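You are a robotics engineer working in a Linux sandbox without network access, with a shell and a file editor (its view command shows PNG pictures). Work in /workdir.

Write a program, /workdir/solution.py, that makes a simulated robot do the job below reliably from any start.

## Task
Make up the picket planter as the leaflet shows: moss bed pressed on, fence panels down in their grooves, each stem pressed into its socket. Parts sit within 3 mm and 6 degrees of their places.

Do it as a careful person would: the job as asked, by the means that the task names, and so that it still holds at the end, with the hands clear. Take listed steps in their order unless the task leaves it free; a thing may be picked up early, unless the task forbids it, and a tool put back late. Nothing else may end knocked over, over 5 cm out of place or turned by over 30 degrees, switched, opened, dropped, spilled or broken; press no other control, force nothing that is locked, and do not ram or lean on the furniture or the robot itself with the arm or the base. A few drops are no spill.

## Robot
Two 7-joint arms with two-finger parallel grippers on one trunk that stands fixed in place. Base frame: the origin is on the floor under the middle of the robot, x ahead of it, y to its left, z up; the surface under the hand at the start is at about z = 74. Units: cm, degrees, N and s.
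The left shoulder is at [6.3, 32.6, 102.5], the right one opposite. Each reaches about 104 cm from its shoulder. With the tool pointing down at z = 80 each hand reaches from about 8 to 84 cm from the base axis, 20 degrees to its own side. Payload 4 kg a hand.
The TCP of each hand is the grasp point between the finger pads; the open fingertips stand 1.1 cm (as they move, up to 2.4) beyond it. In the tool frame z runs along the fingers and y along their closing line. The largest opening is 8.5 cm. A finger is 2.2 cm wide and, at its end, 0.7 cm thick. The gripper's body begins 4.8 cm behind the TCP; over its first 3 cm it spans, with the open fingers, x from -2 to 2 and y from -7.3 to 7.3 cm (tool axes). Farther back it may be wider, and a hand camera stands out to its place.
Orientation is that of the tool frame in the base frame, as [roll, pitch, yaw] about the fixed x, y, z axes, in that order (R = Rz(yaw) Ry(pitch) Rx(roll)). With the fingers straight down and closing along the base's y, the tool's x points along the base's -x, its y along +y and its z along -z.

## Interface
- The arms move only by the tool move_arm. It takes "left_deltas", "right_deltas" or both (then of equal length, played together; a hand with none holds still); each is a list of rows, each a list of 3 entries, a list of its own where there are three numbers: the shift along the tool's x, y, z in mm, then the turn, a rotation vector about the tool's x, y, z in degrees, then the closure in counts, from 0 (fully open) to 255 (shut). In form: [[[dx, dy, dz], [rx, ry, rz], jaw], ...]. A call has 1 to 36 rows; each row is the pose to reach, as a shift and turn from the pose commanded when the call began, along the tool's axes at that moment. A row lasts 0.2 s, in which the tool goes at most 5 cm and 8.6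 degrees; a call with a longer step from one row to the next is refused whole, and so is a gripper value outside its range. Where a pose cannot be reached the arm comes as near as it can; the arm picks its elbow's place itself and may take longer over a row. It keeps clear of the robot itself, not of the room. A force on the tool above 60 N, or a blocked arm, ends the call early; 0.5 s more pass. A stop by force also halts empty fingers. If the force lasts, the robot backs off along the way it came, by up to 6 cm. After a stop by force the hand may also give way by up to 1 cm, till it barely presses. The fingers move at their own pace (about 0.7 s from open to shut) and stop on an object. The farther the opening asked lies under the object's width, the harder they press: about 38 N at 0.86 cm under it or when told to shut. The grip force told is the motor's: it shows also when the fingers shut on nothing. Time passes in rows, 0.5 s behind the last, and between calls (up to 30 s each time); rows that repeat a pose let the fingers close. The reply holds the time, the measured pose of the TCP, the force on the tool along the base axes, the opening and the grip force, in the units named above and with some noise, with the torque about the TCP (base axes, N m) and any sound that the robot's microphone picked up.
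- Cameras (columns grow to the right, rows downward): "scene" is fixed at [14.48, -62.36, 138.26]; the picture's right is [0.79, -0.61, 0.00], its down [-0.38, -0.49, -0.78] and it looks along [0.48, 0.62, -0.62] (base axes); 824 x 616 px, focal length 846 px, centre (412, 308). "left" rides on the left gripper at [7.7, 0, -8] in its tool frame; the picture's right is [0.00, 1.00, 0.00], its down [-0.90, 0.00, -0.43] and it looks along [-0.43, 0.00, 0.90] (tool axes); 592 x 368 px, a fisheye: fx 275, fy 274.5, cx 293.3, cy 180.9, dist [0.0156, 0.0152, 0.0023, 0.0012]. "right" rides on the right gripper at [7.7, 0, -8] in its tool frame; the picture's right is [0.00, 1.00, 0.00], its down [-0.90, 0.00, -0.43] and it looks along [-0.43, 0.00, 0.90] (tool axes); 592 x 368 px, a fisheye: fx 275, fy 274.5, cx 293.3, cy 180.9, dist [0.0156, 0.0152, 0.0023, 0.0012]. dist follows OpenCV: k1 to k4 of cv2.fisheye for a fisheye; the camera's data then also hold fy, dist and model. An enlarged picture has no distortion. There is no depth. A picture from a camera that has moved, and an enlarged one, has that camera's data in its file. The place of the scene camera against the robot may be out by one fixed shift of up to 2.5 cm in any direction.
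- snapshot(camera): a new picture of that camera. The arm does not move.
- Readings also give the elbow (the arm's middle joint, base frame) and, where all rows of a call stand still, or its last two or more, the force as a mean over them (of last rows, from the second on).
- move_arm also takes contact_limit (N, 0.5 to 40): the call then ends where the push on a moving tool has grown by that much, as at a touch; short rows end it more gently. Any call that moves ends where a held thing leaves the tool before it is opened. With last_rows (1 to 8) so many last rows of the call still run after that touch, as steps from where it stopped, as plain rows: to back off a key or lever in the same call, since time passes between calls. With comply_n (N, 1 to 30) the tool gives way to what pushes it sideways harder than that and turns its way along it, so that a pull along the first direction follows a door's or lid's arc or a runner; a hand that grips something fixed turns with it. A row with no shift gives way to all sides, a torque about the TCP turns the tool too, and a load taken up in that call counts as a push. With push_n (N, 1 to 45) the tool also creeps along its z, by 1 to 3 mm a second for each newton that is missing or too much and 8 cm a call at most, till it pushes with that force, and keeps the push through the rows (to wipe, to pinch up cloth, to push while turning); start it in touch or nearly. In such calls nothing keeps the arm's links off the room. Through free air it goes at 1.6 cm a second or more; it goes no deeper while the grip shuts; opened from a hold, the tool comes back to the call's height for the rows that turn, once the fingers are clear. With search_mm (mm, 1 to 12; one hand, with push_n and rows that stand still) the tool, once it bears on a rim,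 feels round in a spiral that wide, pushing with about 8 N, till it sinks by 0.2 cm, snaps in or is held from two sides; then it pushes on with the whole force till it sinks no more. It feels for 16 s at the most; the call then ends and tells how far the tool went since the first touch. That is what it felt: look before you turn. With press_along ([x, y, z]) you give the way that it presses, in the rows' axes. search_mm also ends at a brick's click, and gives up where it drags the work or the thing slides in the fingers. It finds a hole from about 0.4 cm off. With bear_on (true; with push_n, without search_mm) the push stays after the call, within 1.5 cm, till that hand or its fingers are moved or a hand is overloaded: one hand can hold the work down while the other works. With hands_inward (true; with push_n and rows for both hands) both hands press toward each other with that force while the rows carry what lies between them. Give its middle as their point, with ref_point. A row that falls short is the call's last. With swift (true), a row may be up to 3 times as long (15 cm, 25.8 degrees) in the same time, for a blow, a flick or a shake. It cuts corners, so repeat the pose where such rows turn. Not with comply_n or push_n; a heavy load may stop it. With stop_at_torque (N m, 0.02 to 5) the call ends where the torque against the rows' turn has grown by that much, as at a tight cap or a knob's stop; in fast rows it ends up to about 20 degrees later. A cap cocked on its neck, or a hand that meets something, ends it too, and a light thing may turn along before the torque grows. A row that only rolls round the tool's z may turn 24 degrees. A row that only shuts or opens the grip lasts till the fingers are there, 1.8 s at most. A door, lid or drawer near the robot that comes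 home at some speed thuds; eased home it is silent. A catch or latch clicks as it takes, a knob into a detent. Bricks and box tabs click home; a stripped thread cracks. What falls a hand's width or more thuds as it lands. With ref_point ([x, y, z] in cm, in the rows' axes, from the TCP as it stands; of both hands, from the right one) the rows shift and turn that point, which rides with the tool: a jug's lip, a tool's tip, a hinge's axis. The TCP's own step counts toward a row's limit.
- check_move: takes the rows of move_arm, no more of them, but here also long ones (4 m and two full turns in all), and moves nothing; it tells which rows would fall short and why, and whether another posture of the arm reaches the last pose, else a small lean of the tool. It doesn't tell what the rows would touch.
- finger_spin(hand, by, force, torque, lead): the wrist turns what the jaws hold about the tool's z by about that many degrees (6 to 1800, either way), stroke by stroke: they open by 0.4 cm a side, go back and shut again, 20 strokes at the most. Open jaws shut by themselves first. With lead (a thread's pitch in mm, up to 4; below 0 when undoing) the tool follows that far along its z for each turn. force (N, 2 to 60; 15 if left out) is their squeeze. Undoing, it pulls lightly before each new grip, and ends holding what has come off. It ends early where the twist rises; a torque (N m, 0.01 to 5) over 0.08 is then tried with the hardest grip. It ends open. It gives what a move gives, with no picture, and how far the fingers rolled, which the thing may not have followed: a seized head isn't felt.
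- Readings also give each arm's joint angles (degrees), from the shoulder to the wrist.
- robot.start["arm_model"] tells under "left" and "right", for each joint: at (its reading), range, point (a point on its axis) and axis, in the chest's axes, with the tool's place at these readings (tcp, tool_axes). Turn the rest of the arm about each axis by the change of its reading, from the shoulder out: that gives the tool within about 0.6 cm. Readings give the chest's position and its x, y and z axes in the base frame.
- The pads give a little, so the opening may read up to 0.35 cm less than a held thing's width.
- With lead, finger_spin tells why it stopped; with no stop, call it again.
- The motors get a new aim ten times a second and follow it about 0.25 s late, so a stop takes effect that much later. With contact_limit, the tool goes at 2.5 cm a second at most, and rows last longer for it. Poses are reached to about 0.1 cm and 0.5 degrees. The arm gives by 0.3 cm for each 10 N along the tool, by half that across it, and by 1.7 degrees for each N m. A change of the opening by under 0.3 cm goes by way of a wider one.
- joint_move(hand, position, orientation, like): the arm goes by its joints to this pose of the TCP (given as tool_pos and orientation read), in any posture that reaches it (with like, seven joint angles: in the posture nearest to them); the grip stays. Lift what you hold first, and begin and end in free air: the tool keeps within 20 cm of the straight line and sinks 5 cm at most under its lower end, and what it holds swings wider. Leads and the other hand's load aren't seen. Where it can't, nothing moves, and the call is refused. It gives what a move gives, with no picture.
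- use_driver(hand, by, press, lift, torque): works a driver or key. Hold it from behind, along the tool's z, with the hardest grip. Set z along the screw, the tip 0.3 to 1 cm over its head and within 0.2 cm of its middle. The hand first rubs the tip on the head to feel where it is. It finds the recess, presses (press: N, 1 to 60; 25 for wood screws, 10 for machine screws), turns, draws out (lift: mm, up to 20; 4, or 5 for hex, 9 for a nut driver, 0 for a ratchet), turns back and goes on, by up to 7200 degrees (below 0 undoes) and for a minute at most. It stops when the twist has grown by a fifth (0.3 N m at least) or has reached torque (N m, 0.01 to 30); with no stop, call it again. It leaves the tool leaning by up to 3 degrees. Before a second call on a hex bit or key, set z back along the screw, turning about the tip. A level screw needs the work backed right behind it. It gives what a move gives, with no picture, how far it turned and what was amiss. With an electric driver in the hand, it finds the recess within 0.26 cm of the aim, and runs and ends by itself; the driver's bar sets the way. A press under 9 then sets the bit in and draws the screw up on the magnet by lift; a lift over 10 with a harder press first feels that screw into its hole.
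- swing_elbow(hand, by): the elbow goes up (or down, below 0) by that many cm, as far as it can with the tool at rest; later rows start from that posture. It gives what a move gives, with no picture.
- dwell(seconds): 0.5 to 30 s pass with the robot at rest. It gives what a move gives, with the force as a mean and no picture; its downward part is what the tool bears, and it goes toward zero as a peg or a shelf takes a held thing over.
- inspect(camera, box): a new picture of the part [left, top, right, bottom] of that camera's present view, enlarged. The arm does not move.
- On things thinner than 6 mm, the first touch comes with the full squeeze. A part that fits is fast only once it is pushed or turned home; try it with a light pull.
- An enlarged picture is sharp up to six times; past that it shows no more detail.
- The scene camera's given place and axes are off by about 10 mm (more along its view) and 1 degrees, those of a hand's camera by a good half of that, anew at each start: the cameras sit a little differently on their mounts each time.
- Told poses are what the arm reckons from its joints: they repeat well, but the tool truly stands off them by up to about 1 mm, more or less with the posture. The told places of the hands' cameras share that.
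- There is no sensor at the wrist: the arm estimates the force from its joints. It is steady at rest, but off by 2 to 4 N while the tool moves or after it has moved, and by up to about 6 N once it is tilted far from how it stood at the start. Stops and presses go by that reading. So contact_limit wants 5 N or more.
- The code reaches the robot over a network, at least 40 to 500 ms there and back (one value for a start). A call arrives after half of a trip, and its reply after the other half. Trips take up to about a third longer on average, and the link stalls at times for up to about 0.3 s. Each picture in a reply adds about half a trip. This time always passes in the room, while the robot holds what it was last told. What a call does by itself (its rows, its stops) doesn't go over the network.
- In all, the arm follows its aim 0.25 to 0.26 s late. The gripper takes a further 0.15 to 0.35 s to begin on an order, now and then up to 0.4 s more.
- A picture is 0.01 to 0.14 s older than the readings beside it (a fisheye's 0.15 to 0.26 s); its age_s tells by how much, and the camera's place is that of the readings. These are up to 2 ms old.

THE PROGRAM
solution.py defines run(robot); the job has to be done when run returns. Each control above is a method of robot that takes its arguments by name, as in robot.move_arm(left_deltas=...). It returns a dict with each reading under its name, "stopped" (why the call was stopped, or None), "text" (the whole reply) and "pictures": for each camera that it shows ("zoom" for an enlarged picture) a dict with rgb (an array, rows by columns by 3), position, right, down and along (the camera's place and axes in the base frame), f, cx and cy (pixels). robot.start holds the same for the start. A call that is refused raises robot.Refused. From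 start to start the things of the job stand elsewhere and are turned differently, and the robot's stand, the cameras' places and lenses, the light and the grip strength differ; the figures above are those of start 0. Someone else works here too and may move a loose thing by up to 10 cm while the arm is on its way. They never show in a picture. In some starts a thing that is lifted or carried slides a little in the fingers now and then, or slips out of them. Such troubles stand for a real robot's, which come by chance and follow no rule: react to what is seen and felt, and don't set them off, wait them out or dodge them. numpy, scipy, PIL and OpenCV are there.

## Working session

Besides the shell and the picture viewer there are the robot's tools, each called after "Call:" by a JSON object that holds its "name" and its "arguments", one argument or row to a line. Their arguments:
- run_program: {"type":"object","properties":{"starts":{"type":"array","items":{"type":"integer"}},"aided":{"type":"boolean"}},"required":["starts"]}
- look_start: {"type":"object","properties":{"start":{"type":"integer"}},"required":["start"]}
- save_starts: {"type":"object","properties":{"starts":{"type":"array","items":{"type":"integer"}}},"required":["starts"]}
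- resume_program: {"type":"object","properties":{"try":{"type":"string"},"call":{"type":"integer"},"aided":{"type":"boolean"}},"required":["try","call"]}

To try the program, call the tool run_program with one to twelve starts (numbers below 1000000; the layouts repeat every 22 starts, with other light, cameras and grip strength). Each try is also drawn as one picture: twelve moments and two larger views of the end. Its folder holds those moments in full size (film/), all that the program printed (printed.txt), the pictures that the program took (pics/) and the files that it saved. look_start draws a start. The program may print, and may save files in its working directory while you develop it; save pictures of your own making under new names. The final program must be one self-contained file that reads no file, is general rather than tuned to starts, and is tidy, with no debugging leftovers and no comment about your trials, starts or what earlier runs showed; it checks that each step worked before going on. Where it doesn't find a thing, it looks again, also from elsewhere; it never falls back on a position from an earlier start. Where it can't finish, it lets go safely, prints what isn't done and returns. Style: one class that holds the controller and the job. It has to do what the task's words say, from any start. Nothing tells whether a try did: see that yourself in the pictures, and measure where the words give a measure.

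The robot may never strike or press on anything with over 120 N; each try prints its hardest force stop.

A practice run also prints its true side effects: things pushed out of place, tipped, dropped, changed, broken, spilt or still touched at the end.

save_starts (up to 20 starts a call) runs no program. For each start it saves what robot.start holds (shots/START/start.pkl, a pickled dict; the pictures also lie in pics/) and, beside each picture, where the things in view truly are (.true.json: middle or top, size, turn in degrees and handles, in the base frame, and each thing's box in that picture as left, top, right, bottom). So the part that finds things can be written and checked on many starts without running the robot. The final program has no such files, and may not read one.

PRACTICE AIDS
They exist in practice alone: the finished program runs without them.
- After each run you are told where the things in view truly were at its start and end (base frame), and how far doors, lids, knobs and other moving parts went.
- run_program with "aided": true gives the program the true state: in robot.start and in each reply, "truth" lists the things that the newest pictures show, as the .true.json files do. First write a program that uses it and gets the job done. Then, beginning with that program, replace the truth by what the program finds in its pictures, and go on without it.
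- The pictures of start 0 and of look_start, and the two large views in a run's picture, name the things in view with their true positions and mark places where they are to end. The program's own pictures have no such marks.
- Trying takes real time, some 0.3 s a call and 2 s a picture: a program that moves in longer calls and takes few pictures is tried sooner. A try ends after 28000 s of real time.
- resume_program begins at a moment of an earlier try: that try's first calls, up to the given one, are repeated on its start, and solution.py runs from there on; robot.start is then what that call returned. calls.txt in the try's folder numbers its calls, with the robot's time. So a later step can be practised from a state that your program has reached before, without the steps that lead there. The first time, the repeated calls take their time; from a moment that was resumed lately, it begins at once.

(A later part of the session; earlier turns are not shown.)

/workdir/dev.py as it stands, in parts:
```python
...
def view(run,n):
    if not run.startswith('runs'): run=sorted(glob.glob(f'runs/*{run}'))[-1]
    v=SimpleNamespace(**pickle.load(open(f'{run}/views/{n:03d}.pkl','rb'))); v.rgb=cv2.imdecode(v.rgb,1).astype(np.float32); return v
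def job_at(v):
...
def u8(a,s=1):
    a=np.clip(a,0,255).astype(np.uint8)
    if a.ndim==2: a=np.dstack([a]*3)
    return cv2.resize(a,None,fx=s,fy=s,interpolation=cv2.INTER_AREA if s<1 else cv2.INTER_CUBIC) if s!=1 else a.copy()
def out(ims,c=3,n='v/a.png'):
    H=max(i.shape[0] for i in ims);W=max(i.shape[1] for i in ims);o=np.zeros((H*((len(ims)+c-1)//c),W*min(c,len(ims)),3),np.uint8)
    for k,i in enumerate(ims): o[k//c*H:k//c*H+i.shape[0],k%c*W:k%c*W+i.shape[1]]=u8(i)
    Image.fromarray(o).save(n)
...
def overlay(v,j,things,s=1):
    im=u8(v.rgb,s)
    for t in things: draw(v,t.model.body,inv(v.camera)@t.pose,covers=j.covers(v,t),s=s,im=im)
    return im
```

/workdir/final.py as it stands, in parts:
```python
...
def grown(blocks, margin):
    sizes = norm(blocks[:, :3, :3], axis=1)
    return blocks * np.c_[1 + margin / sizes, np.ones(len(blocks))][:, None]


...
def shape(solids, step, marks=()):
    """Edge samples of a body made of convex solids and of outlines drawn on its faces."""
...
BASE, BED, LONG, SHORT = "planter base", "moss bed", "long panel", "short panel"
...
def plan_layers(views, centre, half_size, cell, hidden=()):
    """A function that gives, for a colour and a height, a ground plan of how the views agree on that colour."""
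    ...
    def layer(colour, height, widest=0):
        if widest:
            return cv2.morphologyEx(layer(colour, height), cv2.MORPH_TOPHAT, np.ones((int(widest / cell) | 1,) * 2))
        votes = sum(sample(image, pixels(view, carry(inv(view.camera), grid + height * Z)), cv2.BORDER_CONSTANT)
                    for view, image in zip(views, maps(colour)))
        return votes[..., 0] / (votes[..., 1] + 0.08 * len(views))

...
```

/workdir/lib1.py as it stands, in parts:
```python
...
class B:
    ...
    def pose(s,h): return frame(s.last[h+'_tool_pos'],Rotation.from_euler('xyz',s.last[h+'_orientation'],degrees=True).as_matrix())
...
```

Call:
{"name": "run_program", "arguments": {
  "starts": [1,2,8,13],
  "aided": true
}}

```text
start 1: the program ran to its end; ended at 443 s after 198 calls; force stops 0; side effects: none; picture: runs/014_start1/film.png
truly, at the start (base frame, cm): long fence panel middle [53.0, 35.5, 78.1], turned 0.0 degrees; long fence panel middle [53.0, 31.3, 78.1], turned 0.0 degrees; long fence panel middle [53.0, 27.1, 78.1], turned 0.0 degrees; long fence panel middle [53.0, 22.9, 78.1], turned 0.0 degrees; short fence panel middle [53.0, 18.7, 78.1], turned 0.0 degrees; short fence panel middle [53.0, 14.5, 78.1], turned 0.0 degrees; moss bed middle [66.7, -4.5, 76.9], turned -102.0 degrees; red tulip middle [58.0, -29.5, 81.7], turned -90.0 degrees; grass tuft middle [39.3, -14.2, 76.0], turned 151.0 degrees; yellow tulip middle [58.0, -36.0, 82.3], turned -90.0 degrees; yellow tulip middle [47.5, -42.5, 82.3], turned -90.0 degrees; grass tuft middle [38.4, -49.3, 75.1], turned 61.0 degrees; red tulip middle [47.5, -36.0, 81.7], turned -90.0 degrees; planter base middle [52.0, -5.0, 79.0], turned -90.0 degrees; planter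 kit board middle [56.0, -5.0, 75.4], turned -90.0 degrees
truly, at the end (base frame, cm): long fence panel middle [53.0, 35.5, 78.1], turned 0.0 degrees; long fence panel middle [53.0, 31.3, 78.1], turned 0.0 degrees; long fence panel middle [53.0, 27.1, 78.1], turned 0.0 degrees; long fence panel middle [53.0, 22.9, 78.1], turned 0.0 degrees; short fence panel middle [53.0, 18.7, 78.1], turned 0.0 degrees; short fence panel middle [53.0, 14.5, 78.1], turned 0.0 degrees; moss bed middle [52.0, -5.0, 78.5], turned -90.0 degrees; red tulip middle [58.0, -29.5, 81.7], turned -90.0 degrees; grass tuft middle [39.3, -14.2, 76.0], turned 151.0 degrees; yellow tulip middle [58.0, -36.0, 82.3], turned -90.0 degrees; yellow tulip middle [47.5, -42.5, 82.3], turned -90.0 degrees; grass tuft middle [38.4, -49.3, 75.1], turned 61.0 degrees; red tulip middle [47.5, -36.0, 81.7], turned -90.0 degrees
Setback: the fingers did not get the long panel.
Setback: the fingers did not get the long panel.
Setback: the long panel is not where it was seen.
Not done: 4 x long panel, 2 x short panel, 2 x yellow tulip, 2 x grass tuft, 2 x red tulip

start 2: the program ran to its end; ended at 392 s after 201 calls; force stops 0; side effects: none; picture: runs/014_start2/film.png
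truly, at the start (base frame, cm): long fence panel middle [58.0, 40.5, 78.1], turned 0.0 degrees; long fence panel middle [58.0, 36.3, 78.1], turned 0.0 degrees; long fence panel middle [58.0, 32.1, 78.1], turned 0.0 degrees; long fence panel middle [58.0, 27.9, 78.1], turned 0.0 degrees; short fence panel middle [58.0, 23.7, 78.1], turned 0.0 degrees; short fence panel middle [58.0, 19.5, 78.1], turned 0.0 degrees; moss bed middle [66.9, -5.3, 76.9], turned 93.0 degrees; red tulip middle [63.0, -24.5, 81.7], turned -90.0 degrees; grass tuft middle [49.8, -21.9, 76.3], turned -169.0 degrees; yellow tulip middle [63.0, -31.0, 82.3], turned -90.0 degrees; yellow tulip middle [52.5, -37.5, 82.3], turned -90.0 degrees; grass tuft middle [52.3, -44.0, 76.0], turned -130.0 degrees; red tulip middle [52.5, -31.0, 81.7], turned -90.0 degrees; planter base middle [57.0, 0.0, 79.0], turned -90.0 degrees; planter kit board middle [61.0, 0.0, 75.4], turned -90.0 degrees
truly, at the end (base frame, cm): long fence panel middle [58.0, 40.5, 78.1], turned 0.0 degrees; long fence panel middle [58.0, 36.3, 78.1], turned 0.0 degrees; long fence panel middle [58.0, 32.1, 78.1], turned 0.0 degrees; long fence panel middle [58.0, 27.9, 78.1], turned 0.0 degrees; short fence panel middle [58.0, 23.7, 78.1], turned 0.0 degrees; short fence panel middle [58.0, 19.5, 78.1], turned 0.0 degrees; moss bed middle [56.8, -0.2, 78.5], turned 90.0 degrees; red tulip middle [63.0, -24.5, 81.7], turned -90.0 degrees; grass tuft middle [49.8, -21.9, 76.3], turned -169.0 degrees; yellow tulip middle [63.0, -31.0, 82.3], turned -90.0 degrees; yellow tulip middle [52.5, -37.5, 82.3], turned -90.0 degrees; grass tuft middle [52.3, -44.0, 76.0], turned -130.0 degrees; red tulip middle [52.5, -31.0, 81.7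], turned -90.0 degrees
Setback: the moss bed did not go home.
Setback: no long panel can be taken.
Setback: no long panel can be taken.
Setback: no long panel can be taken.
Not done: 4 x long panel, 2 x short panel, 2 x yellow tulip, 2 x grass tuft, 2 x red tulip

start 8: the program ran to its end; ended at 1062 s after 477 calls; force stops 0; side effects: none; picture: runs/014_start8/film.png
truly, at the start (base frame, cm): long fence panel middle [43.0, 30.5, 78.1], turned 0.0 degrees; long fence panel middle [43.0, 26.3, 78.1], turned 0.0 degrees; long fence panel middle [43.0, 22.1, 78.1], turned 0.0 degrees; long fence panel middle [43.0, 17.9, 78.1], turned 0.0 degrees; short fence panel middle [43.0, 13.7, 78.1], turned 0.0 degrees; short fence panel middle [43.0, 9.5, 78.1], turned 0.0 degrees; moss bed middle [61.5, -9.4, 76.9], turned 82.0 degrees; red tulip middle [48.0, -34.5, 81.7], turned -90.0 degrees; grass tuft middle [34.0, -31.7, 76.3], turned 1.0 degrees; yellow tulip middle [48.0, -41.0, 82.3], turned -90.0 degrees; yellow tulip middle [37.5, -47.5, 82.3], turned -90.0 degrees; grass tuft middle [32.8, -38.8, 76.3], turned -146.0 degrees; red tulip middle [37.5, -41.0, 81.7], turned -90.0 degrees; planter base middle [42.0, -10.0, 79.0], turned -90.0 degrees; planter kit board middle [46.0, -10.0, 75.4], turned -90.0 degrees
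truly, at the end (base frame, cm): long fence panel middle [38.4, -2.4, 79.7], turned 90.0 degrees; long fence panel middle [38.4, -17.6, 79.7], turned 90.0 degrees; long fence panel middle [45.6, -17.6, 79.7], turned 90.0 degrees; long fence panel middle [45.6, -2.4, 79.7], turned 90.0 degrees; short fence panel middle [42.1, -25.1, 79.7], turned 0.0 degrees; short fence panel middle [42.1, 5.2, 79.7], turned 0.0 degrees; moss bed middle [42.0, -10.0, 78.5], turned 90.0 degrees; red tulip middle [48.0, -34.5, 81.7], turned -90.0 degrees; grass tuft middle [42.0, -17.0, 83.8], turned -180.0 degrees; yellow tulip middle [42.0, -12.3, 85.7], turned -88.0 degrees; yellow tulip middle [42.0, -7.6, 85.7], turned -89.0 degrees; grass tuft middle [33.3, -38.4, 76.3], turned -149.0 degrees; red tulip middle [37.5, -41.0, 81.7], turned -90.0 degrees
Setback: the short panel is not where it was seen.
Setback: the fingers did not get the grass tuft.
Setback: the fingers did not get the grass tuft.
Setback: the fingers did not get the grass tuft.
Not done: 1 x grass tuft, 2 x red tulip

start 13: the program ran to its end; ended at 427 s after 199 calls; force stops 0; side effects: none; picture: runs/014_start13/film.png
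truly, at the start (base frame, cm): long fence panel middle [43.0, 30.5, 78.1], turned 0.0 degrees; long fence panel middle [43.0, 26.3, 78.1], turned 0.0 degrees; long fence panel middle [43.0, 22.1, 78.1], turned 0.0 degrees; long fence panel middle [43.0, 17.9, 78.1], turned 0.0 degrees; short fence panel middle [43.0, 13.7, 78.1], turned 0.0 degrees; short fence panel middle [43.0, 9.5, 78.1], turned 0.0 degrees; moss bed middle [31.1, -11.0, 76.9], turned -94.0 degrees; red tulip middle [48.0, -34.5, 81.7], turned -90.0 degrees; grass tuft middle [31.4, -39.0, 76.1], turned 50.0 degrees; yellow tulip middle [48.0, -41.0, 82.3], turned -90.0 degrees; yellow tulip middle [37.5, -47.5, 82.3], turned -90.0 degrees; grass tuft middle [55.1, -14.7, 76.3], turned 93.0 degrees; red tulip middle [37.5, -41.0, 81.7], turned -90.0 degrees; planter base middle [42.0, -10.0, 79.0], turned -90.0 degrees; planter kit board middle [46.0, -10.0, 75.4], turned -90.0 degrees; planter leaflet middle [75.1, -1.7, 87.3], turned -94.0 degrees
truly, at the end (base frame, cm): long fence panel middle [43.0, 30.5, 78.1], turned 0.0 degrees; long fence panel middle [43.0, 26.3, 78.1], turned 0.0 degrees; long fence panel middle [43.0, 22.1, 78.1], turned 0.0 degrees; long fence panel middle [43.0, 17.9, 78.1], turned 0.0 degrees; short fence panel middle [43.0, 13.7, 78.1], turned 0.0 degrees; short fence panel middle [43.0, 9.5, 78.1], turned 0.0 degrees; moss bed middle [42.0, -10.0, 78.5], turned -90.0 degrees; red tulip middle [48.0, -34.5, 81.7], turned -90.0 degrees; grass tuft middle [31.4, -39.0, 76.1], turned 50.0 degrees; yellow tulip middle [48.0, -41.0, 82.3], turned -90.0 degrees; yellow tulip middle [37.5, -47.5, 82.3], turned -90.0 degrees; grass tuft middle [55.1, -14.7,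 76.3], turned 93.0 degrees; red tulip middle [37.5, -41.0, 81.7], turned -90.0 degrees
Setback: the fingers did not get the long panel.
Setback: the fingers did not get the long panel.
Setback: the fingers did not get the long panel.
Not done: 4 x long panel, 2 x short panel, 2 x yellow tulip, 2 x grass tuft, 2 x red tulip
```

```bash
cd /workdir; ls runs | tail -4
```

```text
014_start1
014_start13
014_start2
014_start8
```

```bash
cd /workdir; for s in 1 13; do echo "#### $s"; grep -v "scan" runs/014_start$s/log.txt | cut -c1-210 | sed -n '1,200p' | awk '/^== long/{c++} c<2' | tail -42; done
```

```text
#### 1
     short panel [53.  18.7 78.2] yaw 0.0 tilt 0.0 true d=[ 0.   0.  -0.1] yaw 0.0 tilt 0
     short panel [53.  14.7 78.2] yaw 0.0 tilt 0.0 true d=[ 0.  -0.2 -0.1] yaw 0.0 tilt 0
  fit [17, 18] r [0.5  0.78] moved [0.39 0.31] planter base [51.99 -5.19 78.91] yaw 0.3 tilt 0.0 true d=[0.01 0.19 0.09] yaw -90.0 tilt 0 0.1s
== moss bed call 66 t=147.9 cpu 14
  pick right merit 72.9 w 5 cost 0.8 z [-0.  0. -1.] x [-0.17 -0.98  0.  ] call 69
  fit [19] r [0.79] moved [0.15 1.39] moss bed [66.85 -4.49 76.9 ] yaw 168.6 tilt 0.0 true d=[-0.15 -0.01 -0.  ] yaw -102.0 tilt 0 0.0s
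   #71 move r True {'step': 0.5, 'contact_limit': 10} left [-0.02 -0.01 -0.05] 0.2 F [0.8, 0.6, -1.0] w 6.37 
   #72 move r True {'step': 0.2, 'contact_limit': 8} left [0.02 0.   0.01] 0.3 F [0.9, -0.8, -0.5] w 6.37 
  meas [20, 21] [0.98 0.95 0.81 0.87] grip [ 0.18 -0.15 -0.13  0.12  0.01  0.42] base [0.08 0.06 0.09] w [-0.03 -0.02 -0.03] 0.9s
       off [ 0.06 -0.28  6.88] [ 0.19 -0.22 -0.3 ] true d=[-0.13  0.11 -0.11] yaw -90.0 tilt 0
   #80 move r True {'step': 0.5, 'contact_limit': 8} left [-0.02 -0.03 -0.04] 0.5 F [1.1, 1.8, -2.4] w 5.0 
   #81 move r True {'step': 0.5, 'contact_limit': 8} left [-0.03  0.04  0.06] 0.4 F [0.7, 0.0, -0.4] w 5.0 
   #82 move r True {'step': 0.5, 'contact_limit': 8} left [0.06 0.01 0.02] 0.2 F [1.7, -0.4, -2.8] w 5.0 
   #83 move r True {'step': 0.5, 'contact_limit': 8} left [-0.02 -0.04 -0.07] 0.1 F [2.8, -1.6, -0.9] w 5.0 
   #84 move r True {'step': 0.5, 'contact_limit': 8} left [-0.07  0.06  0.08] 0.2 F [1.8, -0.2, -0.7] w 5.0 
   #85 move r True {'step': 0.25, 'contact_limit': 13} left [-0.02 -0.03 -0.09] 0.3 F [3.0, 2.6, -1.4] w 5.0 
   #86 move_arm stopped in row 20 (right hand): the force on the tool changed by as much as was asked; the commanded pose now lies on the row's line, as far along as the tool got ['heard: snap', "stopped in row
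   #86 move r False {'step': 0.07, 'contact_limit': 13} left [-0.03 -0.02 -0.71] 0.2 F [1.3, 2.2, 0.5] w 5.0 
  pressed right [0.  0.  1.6] z [-0. -0. -1.] heard: snap
  meas [22, 23] [0.95 0.94 0.75 0.9 ] grip [ 0.02  0.02  0.03  0.46 -0.09 -0.02] base [-0.01 -0.01  0.01] w [-0.   -0.02 -0.02] 0.2s
       off [0.04 0.01 0.07] [-0.02 -0.58 -0.01] true d=[-0.09  0.12 -0.11] yaw -90.0 tilt 0
== long panel call 90 t=207.4 cpu 16
  pick right merit 72.5 w 0.32 cost 0.0 z [ 0. -0. -1.] x [0. 1. 0.] call 94
  fit [24] r [0.67] moved [0.57 0.02] long panel [ 72.17 -13.26  78.2 ] yaw 90.0 tilt 0.0 true d=[-19.17  36.16  -0.1 ] yaw 0.0 tilt 0 0.0s
   #96 move r True {'step': 0.5, 'contact_limit': 10} left [-0.03  0.02 -0.04] 0.2 F [-1.3, -0.4, -1.4] w 1.81 
   #97 move r True {'step': 0.2, 'contact_limit': 8} left [ 0.02  0.   -0.03] 0.4 F [0.7, 0.0, -0.3] w 1.81 
!!  RuntimeError('the fingers did not get the long panel') call 100 view 24
parts [25, 26, 27, 28, 29, 30, 31, 32, 33, 34] 9.9s
     planter base [52.07 -5.13 79.01] yaw 0.1 tilt 0.0 
     moss bed [52.07 -5.13 78.54] yaw -179.9 tilt 0.0 true d=[-0.07  0.13 -0.04] yaw -90.0 tilt 0
     red tulip [ 47.8 -36.1  81.7] yaw 0.0 tilt 0.0 true d=[-0.3  0.1  0. ] yaw -90.0 tilt 0
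     red tulip [ 58.2 -29.7  81.7] yaw 0.0 tilt 0.0 true d=[-0.2  0.2  0. ] yaw -90.0 tilt 0
     yellow tulip [ 58.2 -36.1  82.3] yaw 0.0 tilt 0.0 true d=[-0.2  0.1 -0. ] yaw -90.0 tilt 0
     yellow tulip [ 47.8 -42.1  82.3] yaw 0.0 tilt 0.0 true d=[-0.3 -0.4 -0. ] yaw -90.0 tilt 0
     grass tuft [ 38.26 -49.38  75.17] yaw 130.0 tilt 82.0 true d=[ 0.14  0.08 -0.07] yaw 61.0 tilt 83
     grass tuft [ 39.35 -14.19  76.37] yaw 60.0 tilt 82.0 true d=[-0.05 -0.01 -0.37] yaw 151.0 tilt 79
     long panel [ 71.8 -13.3  78.2] yaw 90.0 tilt 0.0 true d=[-18.8  36.2  -0.1] yaw 0.0 tilt 0
     long panel [53.  31.5 78.2] yaw 0.0 tilt 0.0 true d=[ 0.  -0.2 -0.1] yaw 0.0 tilt 0
     long panel [53.  27.1 78.2] yaw 0.0 tilt 0.0 true d=[ 0.   0.  -0.1] yaw 0.0 tilt 0
     long panel [53.  23.1 78.2] yaw 0.0 tilt 0.0 true d=[ 0.  -0.2 -0.1] yaw 0.0 tilt 0
     short panel [53.  18.7 78.2] yaw 0.0 tilt 0.0 true d=[ 0.   0.  -0.1] yaw 0.0 tilt 0
     short panel [53.  14.7 78.2] yaw 0.0 tilt 0.0 true d=[ 0.  -0.2 -0.1] yaw 0.0 tilt 0
#### 13
     long panel [61.7 -3.7 78.2] yaw 85.0 tilt 0.0 true d=[-18.7  21.6  -0.1] yaw 0.0 tilt 0
     long panel [ 61.7 -18.9  78.2] yaw 90.0 tilt 0.0 true d=[-18.7  36.8  -0.1] yaw 0.0 tilt 0
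     long panel [62.1  5.5 78.2] yaw 70.0 tilt 0.0 true d=[-19.1  12.4  -0.1] yaw 0.0 tilt 0
     long panel [62.1  9.1 78.2] yaw 70.0 tilt 0.0 true d=[-19.1   8.8  -0.1] yaw 0.0 tilt 0
     short panel [61.7 12.3 78.2] yaw 80.0 tilt 0.0 true d=[-18.7   1.4  -0.1] yaw 0.0 tilt 0
     short panel [39.3 22.3 78.2] yaw 0.0 tilt 0.0 true d=[ 3.7 -8.6 -0.1] yaw 0.0 tilt 0
  fit [17, 18] r [0.47 0.8 ] moved [0.37 0.16] planter base [ 42.17 -10.05  78.95] yaw 0.2 tilt 0.0 true d=[-0.17  0.05  0.05] yaw -90.0 tilt 0 0.1s
== moss bed call 66 t=140.6 cpu 14
  pick left merit 73.0 w 5 cost 0.8 z [ 0. -0. -1.] x [0.09 1.   0.  ] call 69
  fit [19] l [0.7] moved [0.34 0.88] moss bed [ 31.17 -11.11  76.9 ] yaw 175.9 tilt 0.0 true d=[-0.07  0.11 -0.  ] yaw -94.0 tilt 0 0.0s
   #71 move l True {'step': 0.5, 'contact_limit': 10} left [ 0.03  0.01 -0.06] 0.3 F [-0.3, 0.5, 1.4] w 6.4 
   #72 move l True {'step': 0.2, 'contact_limit': 8} left [ 0.02 -0.03  0.04] 0.3 F [-1.0, -0.3, 0.1] w 6.4 
  meas [20, 21] [0.95 0.96 0.62 0.83] grip [ 0.12  0.06 -0.14  0.15  0.18 -0.04] base [-0.16  0.1   0.07] w [ 0.05 -0.01 -0.04] 1.0s
       off [0.19 0.13 6.89] [0.18 0.45 0.26] true d=[-0.11  0.02 -0.14] yaw -90.0 tilt 0
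   #80 move l True {'step': 0.5, 'contact_limit': 8} left [-0.01 -0.01  0.  ] 0.1 F [0.0, 1.1, 0.9] w 5.0 
   #81 move l True {'step': 0.25, 'contact_limit': 13} left [-0.03  0.04  0.02] 0.2 F [2.8, -0.6, -0.2] w 5.0 
   #82 move_arm None ['heard: snap']
   #82 move l True {'step': 0.07, 'contact_limit': 13} left [-0.08  0.04 -0.7 ] 0.8 F [0.7, 1.6, 11.2] w 5.0 
  pressed left [-0.   0.   1.6] z [-0.01  0.   -1.  ] heard: snap
  meas [22, 23] [0.93 0.98 0.86 0.81] grip [ 0.04 -0.02  0.03 -0.93  0.07 -0.04] base [0.05 0.   0.  ] w [ 0.08  0.01 -0.07] 0.2s
       off [0.02 0.01 0.07] [ 0.15 -0.28  0.06] true d=[-0.07 -0.06 -0.12] yaw -90.0 tilt 0
== long panel call 87 t=190.3 cpu 16
  pick left merit 73.5 w 0.32 cost 0.0 z [ 0. -0. -1.] x [0.09 1.   0.  ] call 90
  fit [24] l [0.6] moved [0.57 4.92] long panel [62.25 -3.58 78.2 ] yaw 89.9 tilt 0.0 true d=[-19.25  21.48  -0.1 ] yaw 0.0 tilt 0 0.0s
   #92 move l True {'step': 0.5, 'contact_limit': 10} left [-0.02  0.05 -0.02] 0.3 F [-1.1, 0.0, 0.4] w 1.81 
   #93 move l True {'step': 0.2, 'contact_limit': 8} left [-0.02  0.02 -0.04] 0.3 F [-1.2, 1.3, 1.3] w 1.81 
!!  RuntimeError('the fingers did not get the long panel') call 96 view 24
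parts [25, 26, 27, 28, 29, 30, 31, 32, 33, 34] 10.1s
     planter base [42.06 -9.95 79.03] yaw 0.1 tilt 0.0 
     moss bed [42.06 -9.95 78.55] yaw 0.1 tilt 0.0 true d=[-0.06 -0.05 -0.05] yaw -90.0 tilt 0
     red tulip [ 48.1 -34.5  81.7] yaw 0.0 tilt 0.0 true d=[-0.1  0.   0. ] yaw -90.0 tilt 0
     red tulip [ 37.7 -40.9  81.7] yaw 0.0 tilt 0.0 true d=[-0.2 -0.1  0. ] yaw -90.0 tilt 0
     yellow tulip [ 37.7 -47.3  82.3] yaw 0.0 tilt 0.0 true d=[-0.2 -0.2 -0. ] yaw -90.0 tilt 0
     yellow tulip [ 48.1 -40.9  82.3] yaw 0.0 tilt 0.0 true d=[-0.1 -0.1 -0. ] yaw -90.0 tilt 0
     grass tuft [ 55.2  -14.5   76.37] yaw 0.0 tilt 82.0 true d=[-0.1  -0.2  -0.07] yaw 93.0 tilt 83
     grass tuft [ 31.62 -38.84  76.37] yaw -40.0 tilt 82.0 true d=[-0.22 -0.16 -0.27] yaw 50.0 tilt 81
     long panel [61.7 -0.9 78.2] yaw 85.0 tilt 0.0 true d=[-18.7  18.8  -0.1] yaw 0.0 tilt 0
     long panel [42.9 22.3 78.2] yaw 0.0 tilt 0.0 true d=[ 0.1 -0.2 -0.1] yaw 0.0 tilt 0
     long panel [42.9 17.9 78.2] yaw 0.0 tilt 0.0 true d=[ 0.1  0.  -0.1] yaw 0.0 tilt 0
     long panel [42.9 26.3 78.2] yaw 0.0 tilt 0.0 true d=[ 0.1  0.  -0.1] yaw 0.0 tilt 0
     short panel [61.7  7.1 78.2] yaw 65.0 tilt 0.0 true d=[-18.7   2.4  -0.1] yaw 0.0 tilt 0
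     short panel [61.7  9.5 78.2] yaw 65.0 tilt 0.0 true d=[-18.7  -0.   -0.1] yaw 0.0 tilt 0
```

```bash
cd /workdir; echo "#### 2"; grep -v "move [lr] True" runs/014_start2/log.txt | cut -c1-200 | awk '/^== long/{c++} c<2' | grep -v "scan\|tulip" | tail -40; echo "#### 8";  grep -v "move [lr] True\|scan\|move_arm stopped" runs/014_start8/log.txt | cut -c1-180 | grep -A100 "^== yellow" | head -100
```

```text
#### 2
     long panel [76.7 -5.2 78.2] yaw 95.0 tilt 0.0 true d=[-18.7  33.1  -0.1] yaw 0.0 tilt 0
     long panel [ 77.1 -14.8  78.2] yaw 110.0 tilt 0.0 true d=[-19.1  42.7  -0.1] yaw 0.0 tilt 0
     long panel [ 77.1 -18.4  78.2] yaw 110.0 tilt 0.0 true d=[-19.1  46.3  -0.1] yaw 0.0 tilt 0
     long panel [ 77.1 -22.   78.2] yaw 110.0 tilt 0.0 true d=[-19.1  49.9  -0.1] yaw 0.0 tilt 0
     short panel [ 77.1 -26.   78.2] yaw 100.0 tilt 0.0 true d=[-19.1  45.5  -0.1] yaw 0.0 tilt 0
     short panel [76.7 12.  78.2] yaw 80.0 tilt 0.0 true d=[-18.7   7.5  -0.1] yaw 0.0 tilt 0
  fit [17, 18] r [0.43 0.79] moved [0.34 0.25] planter base [56.97 -0.03 78.91] yaw 0.3 tilt 0.0 true d=[0.03 0.03 0.09] yaw -90.0 tilt 0 0.2s
== moss bed call 66 t=135.1 cpu 14
  pick right merit 73.0 w 5 cost 0.8 z [ 0.  0. -1.] x [-0.09  1.    0.  ] call 68
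  fit [19] r [0.94] moved [0.2  1.86] moss bed [66.93 -5.31 76.9 ] yaw 3.1 tilt 0.0 true d=[-0.03  0.01 -0.  ] yaw 93.0 tilt 0 0.0s
  meas [20, 21] [0.89 0.76 0.31 0.5 ] grip [ 0.05 -0.03 -0.16 -2.27 -0.12 -0.  ] base [-0.04 -0.06  0.01] w [ 0.04  0.08 -0.05] 0.9s
       off [0.1  0.09 6.89] [-0.22 -2.57  0.58] true d=[-0.05 -0.01 -0.14] yaw 90.0 tilt 1
   #85 move_arm None ['heard: snap']
  pressed right [-0.   0.   1.6] z [-0.02  0.01 -1.  ] heard: snap
  meas [22, 23] [0.74 0.79 0.72 0.64] grip [-0.13  0.01 -0.04 -1.93  0.17  0.01] base [ 0.01 -0.    0.01] w [ 0.08  0.08 -0.01] 0.2s
       off [ 0.25 -0.01  0.22] [ 0.13 -3.2   0.26] true d=[-0.1   0.1  -0.17] yaw 90.0 tilt 0
   #89 move_arm None ['heard: pop']
!!  RuntimeError('the moss bed did not go home') call 89 view 23
== moss bed call 95 t=198.1 cpu 16
  meas [24, 25] [0.91 0.95 0.5  0.64] grip [ 0.14  0.03  0.08  3.05 -0.33  0.08] base [-0.07 -0.15  0.07] w [-0.    0.11 -0.08] 1.2s
       off [0.02 0.28 6.7 ] [-0.26  2.96 -0.22] true d=[-0.09  0.04 -0.12] yaw 90.0 tilt 4
  meas [26, 27] [0.95 0.67 0.33 0.79] grip [ 0.02 -0.02  0.03 -0.77  0.22 -0.11] base [-0.01 -0.05  0.05] w [-0.01  0.02 -0.07] 0.2s
       off [-0.01  0.09  6.71] [ 0.03 -0.82  0.32] true d=[-0.03 -0.01 -0.08] yaw 90.0 tilt 1
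   #110 move_arm None ['heard: snap']
  pressed right [0.  0.  1.6] z [-0.02  0.02 -1.  ] heard: snap
  meas [28, 29] [0.76 0.78 0.68 0.73] grip [-0.15  0.   -0.03  1.65 -0.33  0.17] base [-0.11 -0.04 -0.03] w [-0.09  0.03 -0.07] 0.2s
       off [-0.03  0.01  0.07] [ 0.11  0.54 -0.09] true d=[ 0.05  0.11 -0.11] yaw 90.0 tilt 0
== long panel call 115 t=238.8 cpu 18
!!  RuntimeError('no long panel can be taken') call 115 view 29
parts [30, 31, 32, 33, 34, 35, 36, 37, 38, 39] 10.0s
     planter base [56.76 -0.32 79.01] yaw -0.0 tilt 0.0 
     moss bed [56.76 -0.32 78.54] yaw -0.0 tilt 0.0 true d=[ 0.04  0.12 -0.04] yaw 90.0 tilt 0
     grass tuft [ 49.92 -21.7   76.37] yaw 100.0 tilt 82.0 true d=[-0.12 -0.2  -0.07] yaw -169.0 tilt 83
     grass tuft [ 52.78 -44.46  75.17] yaw 140.0 tilt 82.0 true d=[-0.48  0.46  0.83] yaw -130.0 tilt 79
     long panel [76.7 -4.  78.2] yaw 95.0 tilt 0.0 true d=[-18.7  31.9  -0.1] yaw 0.0 tilt 0
     long panel [ 77.1 -13.6  78.2] yaw 110.0 tilt 0.0 true d=[-19.1  41.5  -0.1] yaw 0.0 tilt 0
     long panel [ 77.1 -17.6  78.2] yaw 110.0 tilt 0.0 true d=[-19.1  45.5  -0.1] yaw 0.0 tilt 0
     long panel [ 76.7 -20.4  78.2] yaw 110.0 tilt 0.0 true d=[-18.7  48.3  -0.1] yaw 0.0 tilt 0
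     short panel [ 76.7 -24.4  78.2] yaw 105.0 tilt 0.0 true d=[-18.7  43.9  -0.1] yaw 0.0 tilt 0
     short panel [76.3 11.6 78.2] yaw 75.0 tilt 0.0 true d=[-18.3   7.9  -0.1] yaw 0.0 tilt 0
#### 8
== yellow tulip call 261 t=580.0 cpu 38
  pick right merit 74.0 w 2.52 cost 0.0 z [ 0. -0. -1.] x [1. 0. 0.] call 264
  fit [65] r [0.81] moved [0.09 1.05] yellow tulip [ 48.   -40.99  82.3 ] yaw -1.1 tilt 0.0 true d=[-0.   -0.01  0.  ] yaw -90.0 tilt 0 0.0s
  meas [66, 67] [0.67 0.71 0.91 0.96 0.87 0.94] grip [ 0.11 -0.05 -0.1  -0.28 -0.16  0.44] base [0.01 0.03 0.03] w [ 0.02 -0.05  0.02] 1.2s
       off [ 0.05 -0.05  3.12] [-0.17 -0.14 -0.47] true d=[-0.07 -0.05 -0.06] yaw -89.0 tilt 0
   #281 move_arm None ['heard: snap']
  pressed right [-0.   -2.35  3.6 ] z [ 0.01  0.01 -1.  ] heard: snap
  meas [68, 69] [0.77 0.63 0.92 0.86 0.77 0.96] grip [-0.04  0.03  0.11  0.1  -0.55  0.16] base [-0.01  0.01 -0.03] w [ 0.01 -0.02 -0.01] 0.2s
       off [ 0.03  0.   -0.09] [ 0.03  0.21 -0.13] true d=[-0.08  0.01 -0.03] yaw -88.0 tilt 0
== yellow tulip call 286 t=633.7 cpu 41
  pick right merit 71.8 w 2.52 cost 0.0 z [-0.  0. -1.] x [-0. -1.  0.] call 289
  fit [70] r [0.68] moved [0.15 0.9 ] yellow tulip [ 37.54 -47.43  82.3 ] yaw -0.9 tilt 0.0 true d=[-0.04 -0.07  0.  ] yaw -90.0 tilt 0 0.0s
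  meas [71, 72] [0.73 0.68 0.72 1.   0.9  0.98] grip [ 0.07  0.02 -0.1  -0.36 -0.52 -0.46] base [-0.04  0.05  0.01] w [-0.08  0.    0.09] 1.1s
       off [-0.04 -0.02  3.16] [0.52 0.36 0.34] true d=[ 0.01 -0.06 -0.08] yaw -89.0 tilt 0
   #303 move_arm None ['heard: snap']
  pressed right [-0.    2.35  3.6 ] z [ 0.02 -0.01 -1.  ] heard: snap
  meas [73, 74] [0.77 0.77 0.84 1.   0.87 0.97] grip [-0.03  0.01  0.03 -0.32  0.65 -0.07] base [ 0.03 -0.01 -0.02] w [-0.05 -0.01  0.07] 0.2s
       off [ 0.07 -0.01 -0.01] [-0.54 -0.11  0.47] true d=[-0.07  0.02 -0.09] yaw -89.0 tilt 1
== grass tuft call 308 t=685.3 cpu 44
  fit [75, 76] r [0.81 0.79] moved [0.14 1.81] grass tuft [ 33.99 -31.64  76.35] yaw -89.3 tilt 83.6 true d=[ 0.01 -0.06 -0.05] yaw 1.0 tilt 83 0.8s
  pick right merit 106.5 w 1.27 cost 17.2 z [-0.25  0.24 -0.94] x [0.08 0.97 0.22] call 316
  fit [77] r [0.88] moved [0.08 0.33] grass tuft [ 34.04 -31.65  76.35] yaw -89.6 tilt 83.6 true d=[-0.04 -0.05 -0.05] yaw 1.0 tilt 83 0.0s
  laid grass tuft [ 57.84 -22.21  76.44] yaw 90.2 tilt 82.1 true d=[-0.34  0.11 -0.14] yaw -177.0 tilt 83 call 327
== grass tuft call 327 t=739.5 cpu 48
  fit [78, 79] r [0.74 0.78] moved [0.2  2.44] grass tuft [ 57.56 -22.04  76.3 ] yaw 91.9 tilt 83.8 true d=[-0.06 -0.06 -0.  ] yaw -177.0 tilt 83 0.7s
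  pick right merit 56.3 w 1.27 cost 3.5 z [ 0.03 -0.75 -0.66] x [ 0.02 -0.66  0.75] call 333
  fit [80] r [0.7] moved [0.05 0.51] grass tuft [ 57.55 -22.08  76.3 ] yaw 92.4 tilt 83.8 true d=[-0.05 -0.02 -0.  ] yaw -177.0 tilt 83 0.0s
  meas [81, 82] [0.89 0.59 0.81 0.88 0.93 0.98] grip [ 0.    0.05  0.03  0.04 -2.96 -0.1 ] base [-0.02  0.03  0.04] w [-0.1   0.01  0.07] 0.8s
       off [-0.07  0.23  3.08] [ 2.82  0.14 -0.15] true d=[ 0.07  0.06 -0.06] yaw -180.0 tilt 1
   #346 move r False {'step': 0.07, 'contact_limit': 13} left [ 0.03  0.03 -0.57] 0.7 F [-1.6, -0.7, 2.6] w 1.29 
  pressed right [ 0.   -7.05  3.6 ] z [ 0.01  0.54 -0.84] heard: snap
  meas [83, 84] [0.82 0.52 0.38 0.94 0.86 0.79] grip [ 0.05 -0.01  0.06 -0.52 -0.76  0.31] base [ 0.    0.01 -0.01] w [-0.07  0.01  0.09] 0.2s
       off [-0.06  0.06 -0.06] [ 1.38  0.59 -0.27] true d=[ 0.01  0.1  -0.02] yaw -180.0 tilt 1
== grass tuft call 350 t=787.6 cpu 52
  fit [85, 86] r [0.78 0.68] moved [0.92 6.54] grass tuft [ 32.93 -38.74  76.44] yaw 123.5 tilt 82.7 true d=[-0.13 -0.06 -0.14] yaw -146.0 tilt 83 0.6s
  pick left merit 100.1 w 1.7 cost 27.5 z [ 0.28 -0.46 -0.84] x [ 0.48 -0.69  0.54] call 358
  fit [87] l [0.75] moved [0.17 1.5 ] grass tuft [ 32.87 -38.69  76.44] yaw 122.0 tilt 82.7 true d=[-0.07 -0.11 -0.14] yaw -146.0 tilt 83 0.0s
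!!  RuntimeError('the fingers did not get the grass tuft') call 364 view 87
parts [88, 89, 90, 91, 92, 93, 94, 95, 96, 97] 1.5s
     planter base [41.99 -9.89 79.1 ] yaw -0.0 tilt 0.0 
     moss bed [41.99 -9.89 78.62] yaw 180.0 tilt 0.0 true d=[ 0.01 -0.11 -0.12] yaw 90.0 tilt 0
     long panel [ 45.59 -17.49  79.92] yaw 90.0 tilt 0.0 true d=[ 0.01 -0.11 -0.22] yaw 90.0 tilt 0
     long panel [45.59 -2.29 79.92] yaw 90.0 tilt 0.0 true d=[ 0.01 -0.11 -0.22] yaw 90.0 tilt 0
     long panel [ 38.39 -17.49  79.92] yaw 90.0 tilt 0.0 true d=[ 0.01 -0.11 -0.22] yaw 90.0 tilt 0
     long panel [38.39 -2.29 79.92] yaw -90.0 tilt 0.0 true d=[ 0.01 -0.11 -0.22] yaw 90.0 tilt 0
     yellow tulip [ 41.99 -12.24  85.82] yaw -0.0 tilt 0.0 true d=[ 0.01 -0.06 -0.12] yaw -88.0 tilt 0
     yellow tulip [41.99 -7.54 85.82] yaw -90.0 tilt 0.0 true d=[ 0.01 -0.06 -0.12] yaw -89.0 tilt 0
     grass tuft [ 41.99 -16.94  83.87] yaw -90.0 tilt 0.0 true d=[ 0.01  0.04 -0.07] yaw -180.0 tilt 1
     short panel [ 41.99 -25.09  79.92] yaw -0.0 tilt 0.0 true d=[ 0.11 -0.01 -0.22] yaw 0.0 tilt 0
     short panel [42.    5.31 79.92] yaw -0.0 tilt 0.0 true d=[ 0.1  -0.11 -0.22] yaw 0.0 tilt 0
     red tulip [ 48.  -34.5  81.7] yaw 0.0 tilt 0.0 true d=[0. 0. 0.] yaw -90.0 tilt 0
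     red tulip [ 37.6 -40.9  81.7] yaw 0.0 tilt 0.0 true d=[-0.1 -0.1  0. ] yaw -90.0 tilt 0
     grass tuft [ 32.85 -38.19  76.37] yaw 120.0 tilt 82.0 true d=[ 0.15 -0.41 -0.07] yaw -147.0 tilt 83
== grass tuft call 405 t=905.9 cpu 56
  fit [98, 99] r [0.75 0.75] moved [0.52 2.39] grass tuft [ 33.09 -38.56  76.43] yaw 122.0 tilt 83.3 true d=[-0.09 -0.04 -0.13] yaw -147.0 tilt 83 0.6s
  pick left merit 100.0 w 1.7 cost 27.5 z [ 0.3  -0.46 -0.84] x [ 0.44 -0.71  0.55] call 412
  fit [100] l [0.75] moved [0.21 1.34] grass tuft [ 32.98 -38.47  76.43] yaw 120.6 tilt 83.3 true d=[ 0.02 -0.13 -0.13] yaw -147.0 tilt 83 0.0s
!!  RuntimeError('the fingers did not get the grass tuft') call 418 view 100
parts [101, 102, 103, 104, 105, 106, 107, 108, 109, 110] 2.2s
     planter base [41.99 -9.89 79.1 ] yaw -0.0 tilt 0.0 
     moss bed [41.99 -9.89 78.62] yaw 180.0 tilt 0.0 true d=[ 0.01 -0.11 -0.12] yaw 90.0 tilt 0
     long panel [ 45.59 -17.49  79.92] yaw 90.0 tilt 0.0 true d=[ 0.01 -0.11 -0.22] yaw 90.0 tilt 0
     long panel [45.59 -2.29 79.92] yaw 90.0 tilt 0.0 true d=[ 0.01 -0.11 -0.22] yaw 90.0 tilt 0
     long panel [ 38.39 -17.49  79.92] yaw 90.0 tilt 0.0 true d=[ 0.01 -0.11 -0.22] yaw 90.0 tilt 0
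     long panel [38.39 -2.29 79.92] yaw -90.0 tilt 0.0 true d=[ 0.01 -0.11 -0.22] yaw 90.0 tilt 0
     yellow tulip [ 41.99 -12.24  85.82] yaw -0.0 tilt 0.0 true d=[ 0.01 -0.06 -0.12] yaw -88.0 tilt 0
     yellow tulip [41.99 -7.54 85.82] yaw -90.0 tilt 0.0 true d=[ 0.01 -0.06 -0.12] yaw -89.0 tilt 0
     grass tuft [ 41.99 -16.94  83.87] yaw -90.0 tilt 0.0 true d=[ 0.01  0.04 -0.07] yaw -180.0 tilt 1
     short panel [ 41.99 -25.09  79.92] yaw -0.0 tilt 0.0 true d=[ 0.11 -0.01 -0.22] yaw 0.0 tilt 0
     short panel [42.    5.31 79.92] yaw -0.0 tilt 0.0 true d=[ 0.1  -0.11 -0.22] yaw 0.0 tilt 0
     red tulip [ 48.  -34.5  81.7] yaw 0.0 tilt 0.0 true d=[0. 0. 0.] yaw -90.0 tilt 0
     red tulip [ 37.6 -40.9  81.7] yaw 0.0 tilt 0.0 true d=[-0.1 -0.1  0. ] yaw -90.0 tilt 0
     grass tuft [ 32.85 -38.19  76.37] yaw 120.0 tilt 82.0 true d=[ 0.25 -0.41 -0.07] yaw -148.0 tilt 83
== grass tuft call 459 t=1014.6 cpu 61
  fit [111, 112] r [0.72 0.79] moved [0.56 2.12] grass tuft [ 33.2  -38.49  76.39] yaw 121.9 tilt 82.9 true d=[-0.1  -0.11 -0.09] yaw -148.0 tilt 83 0.9s
  pick left merit 100.0 w 1.7 cost 27.5 z [ 0.3  -0.46 -0.84] x [ 0.44 -0.72  0.54] call 466
  fit [113] l [0.78] moved [0.15 1.62] grass tuft [ 33.17 -38.4   76.39] yaw 120.3 tilt 82.9 true d=[-0.07 -0.2  -0.09] yaw -148.0 tilt 83 0.0s
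!!  RuntimeError('the fingers did not get the grass tuft') call 472 view 113
end calls 477 views 113 t 1061.8 cpu 64.067911101
```

```bash
cd /workdir; grep "scan \['pale'\]" runs/014_start{1,2,8,13}/log.txt | cut -d: -f1,2 | sed 's/runs.014_//; s/.log.txt:   scan ..pale..//' | awk '{printf "%s ", $0; if (NR%4==0) print ""}' | head -24 | cut -c1-220; cat > t.py <<'E'
from dev import *
ims=[]
for r in ('014_start2','014_start13'):
    V=[view(r,n) for n in range(7,17)]; j=job_at(view(r,17))
    hidden=[j.fixtures[0],*grown(np.array([b for t in j.things if t.kind not in(LONG,SHORT) for b in t.pose@t.model.blocks]),.2)]
    P=plan_layers(V,j.board[:2,3]+(3,0),(30,62),.4,hidden)
    for z in (76.8,80): ims+=[u8(255*P.layer('pale',z)[::-1,::-1],2),u8(400*P.layer('pale',z,3)[::-1,::-1],2)]
out(ims,2)
E
python t.py
```

```text
start1 0.75 [52.  -4.8 75.2] start1 0.82 [52.  -4.8 75.2] start1 0.34 [ 71.8 -13.7  75.2] start1 0.27 [53.  31.5 75.2] 
start1 0.36 [53.  27.1 75.2] start1 0.4 [53.  23.1 75.2] start1 0.38 [53.  18.7 75.2] start1 0.4 [53.  14.7 75.2] 
start1 0.33 [ 71.8 -13.3  75.2] start1 0.26 [53.  31.5 75.2] start1 0.36 [53.  27.1 75.2] start1 0.39 [53.  23.1 75.2] 
start1 0.35 [53.  18.7 75.2] start1 0.37 [53.  14.7 75.2] start1 0.32 [ 71.8 -13.7  75.2] start1 0.24 [53.  27.1 75.2] 
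start1 0.35 [53.  23.1 75.2] start1 0.27 [53.  31.5 75.2] start1 0.37 [53.  18.7 75.2] start1 0.41 [53.  14.7 75.2] 
start2 0.65 [56.8  0.  75.2] start2 0.78 [57.3  0.  75.2] start2 0.46 [76.7 -5.2 75.2] start2 0.29 [ 77.1 -14.8  75.2] 
start2 0.33 [ 77.1 -18.4  75.2] start2 0.33 [ 77.1 -22.   75.2] start2 0.54 [ 77.1 -26.   75.2] start2 0.37 [76.7 12.  75.2] 
start2 0.41 [76.7 -4.  75.2] start2 0.3 [ 77.1 -13.6  75.2] start2 0.31 [ 77.1 -17.6  75.2] start2 0.3 [ 76.7 -20.4  75.2] 
start2 0.48 [ 76.7 -24.4  75.2] start2 0.34 [76.3 11.6 75.2] start2 0.44 [76.7 -6.4 75.2] start2 0.29 [76.3  8.  75.2] 
start2 0.26 [ 77.1 -16.   75.2] start2 0.29 [ 77.1 -20.   75.2] start2 0.51 [ 77.1 -24.4  75.2] start2 0.31 [58.3 19.6 75.2] 
start8 0.72 [41.8 -9.6 75.2] start8 0.8 [ 41.8 -10.1  75.2] start8 0.27 [42.8 22.3 75.2] start8 0.34 [42.8 18.3 75.2] 
start8 0.3 [42.8 26.3 75.2] start8 0.28 [42.8 30.7 75.2] start8 0.45 [ 65.2 -12.9  75.2] start8 0.37 [42.8 13.9 75.2] 
start8 0.28 [42.8 13.9 75.2] start8 0.31 [42.8  9.5 75.2] start13 0.79 [41.8 -9.6 75.2] start13 0.78 [ 41.8 -10.1  75.2] 
start13 0.42 [61.7 -3.7 75.2] start13 0.3 [ 61.7 -18.9  75.2] start13 0.3 [62.1  5.5 75.2] start13 0.33 [62.1  9.1 75.2] 
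start13 0.53 [61.7 12.3 75.2] start13 0.3 [39.3 22.3 75.2] start13 0.4 [61.7 -0.9 75.2] start13 0.29 [42.9 22.3 75.2] 
start13 0.35 [42.9 17.9 75.2] start13 0.3 [42.9 26.3 75.2] start13 0.46 [61.7  7.1 75.2] start13 0.45 [61.7  9.5 75.2] 
start13 0.42 [61.7 -4.9 75.2] start13 0.3 [ 61.7 -19.7  75.2] start13 0.3 [61.7  3.9 75.2] start13 0.31 [61.7  8.7 75.2] 
start13 0.55 [61.7 12.7 75.2] start13 0.28 [38.9 17.9 75.2] 
```

View /workdir/v/a.png

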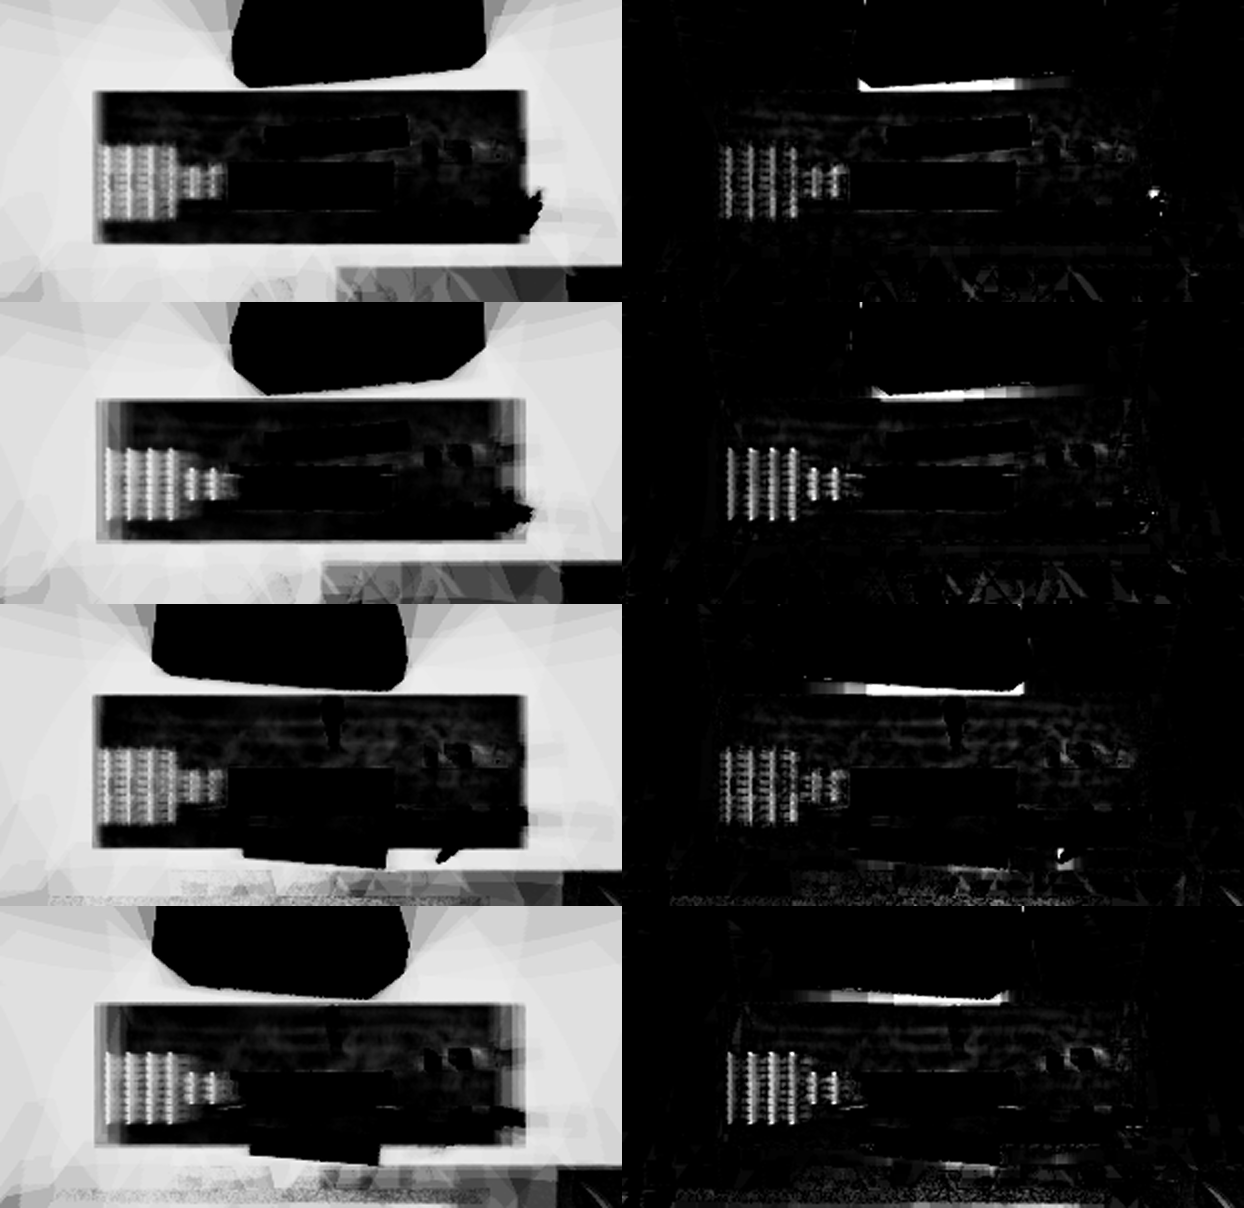

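```bash
cd /workdir; cat > t.py <<'E'
from dev import *
ims=[]
for n in (20,21,22,23):
    v=view('014_start2',n); j=job_at(v); s=640/max(v.rgb.shape[:2])
    ims.append(overlay(v,j,[t for t in j.things if t.kind in(BASE,BED)],s))
out(ims,2)
E
python t.py
```

```text
(no output)
```

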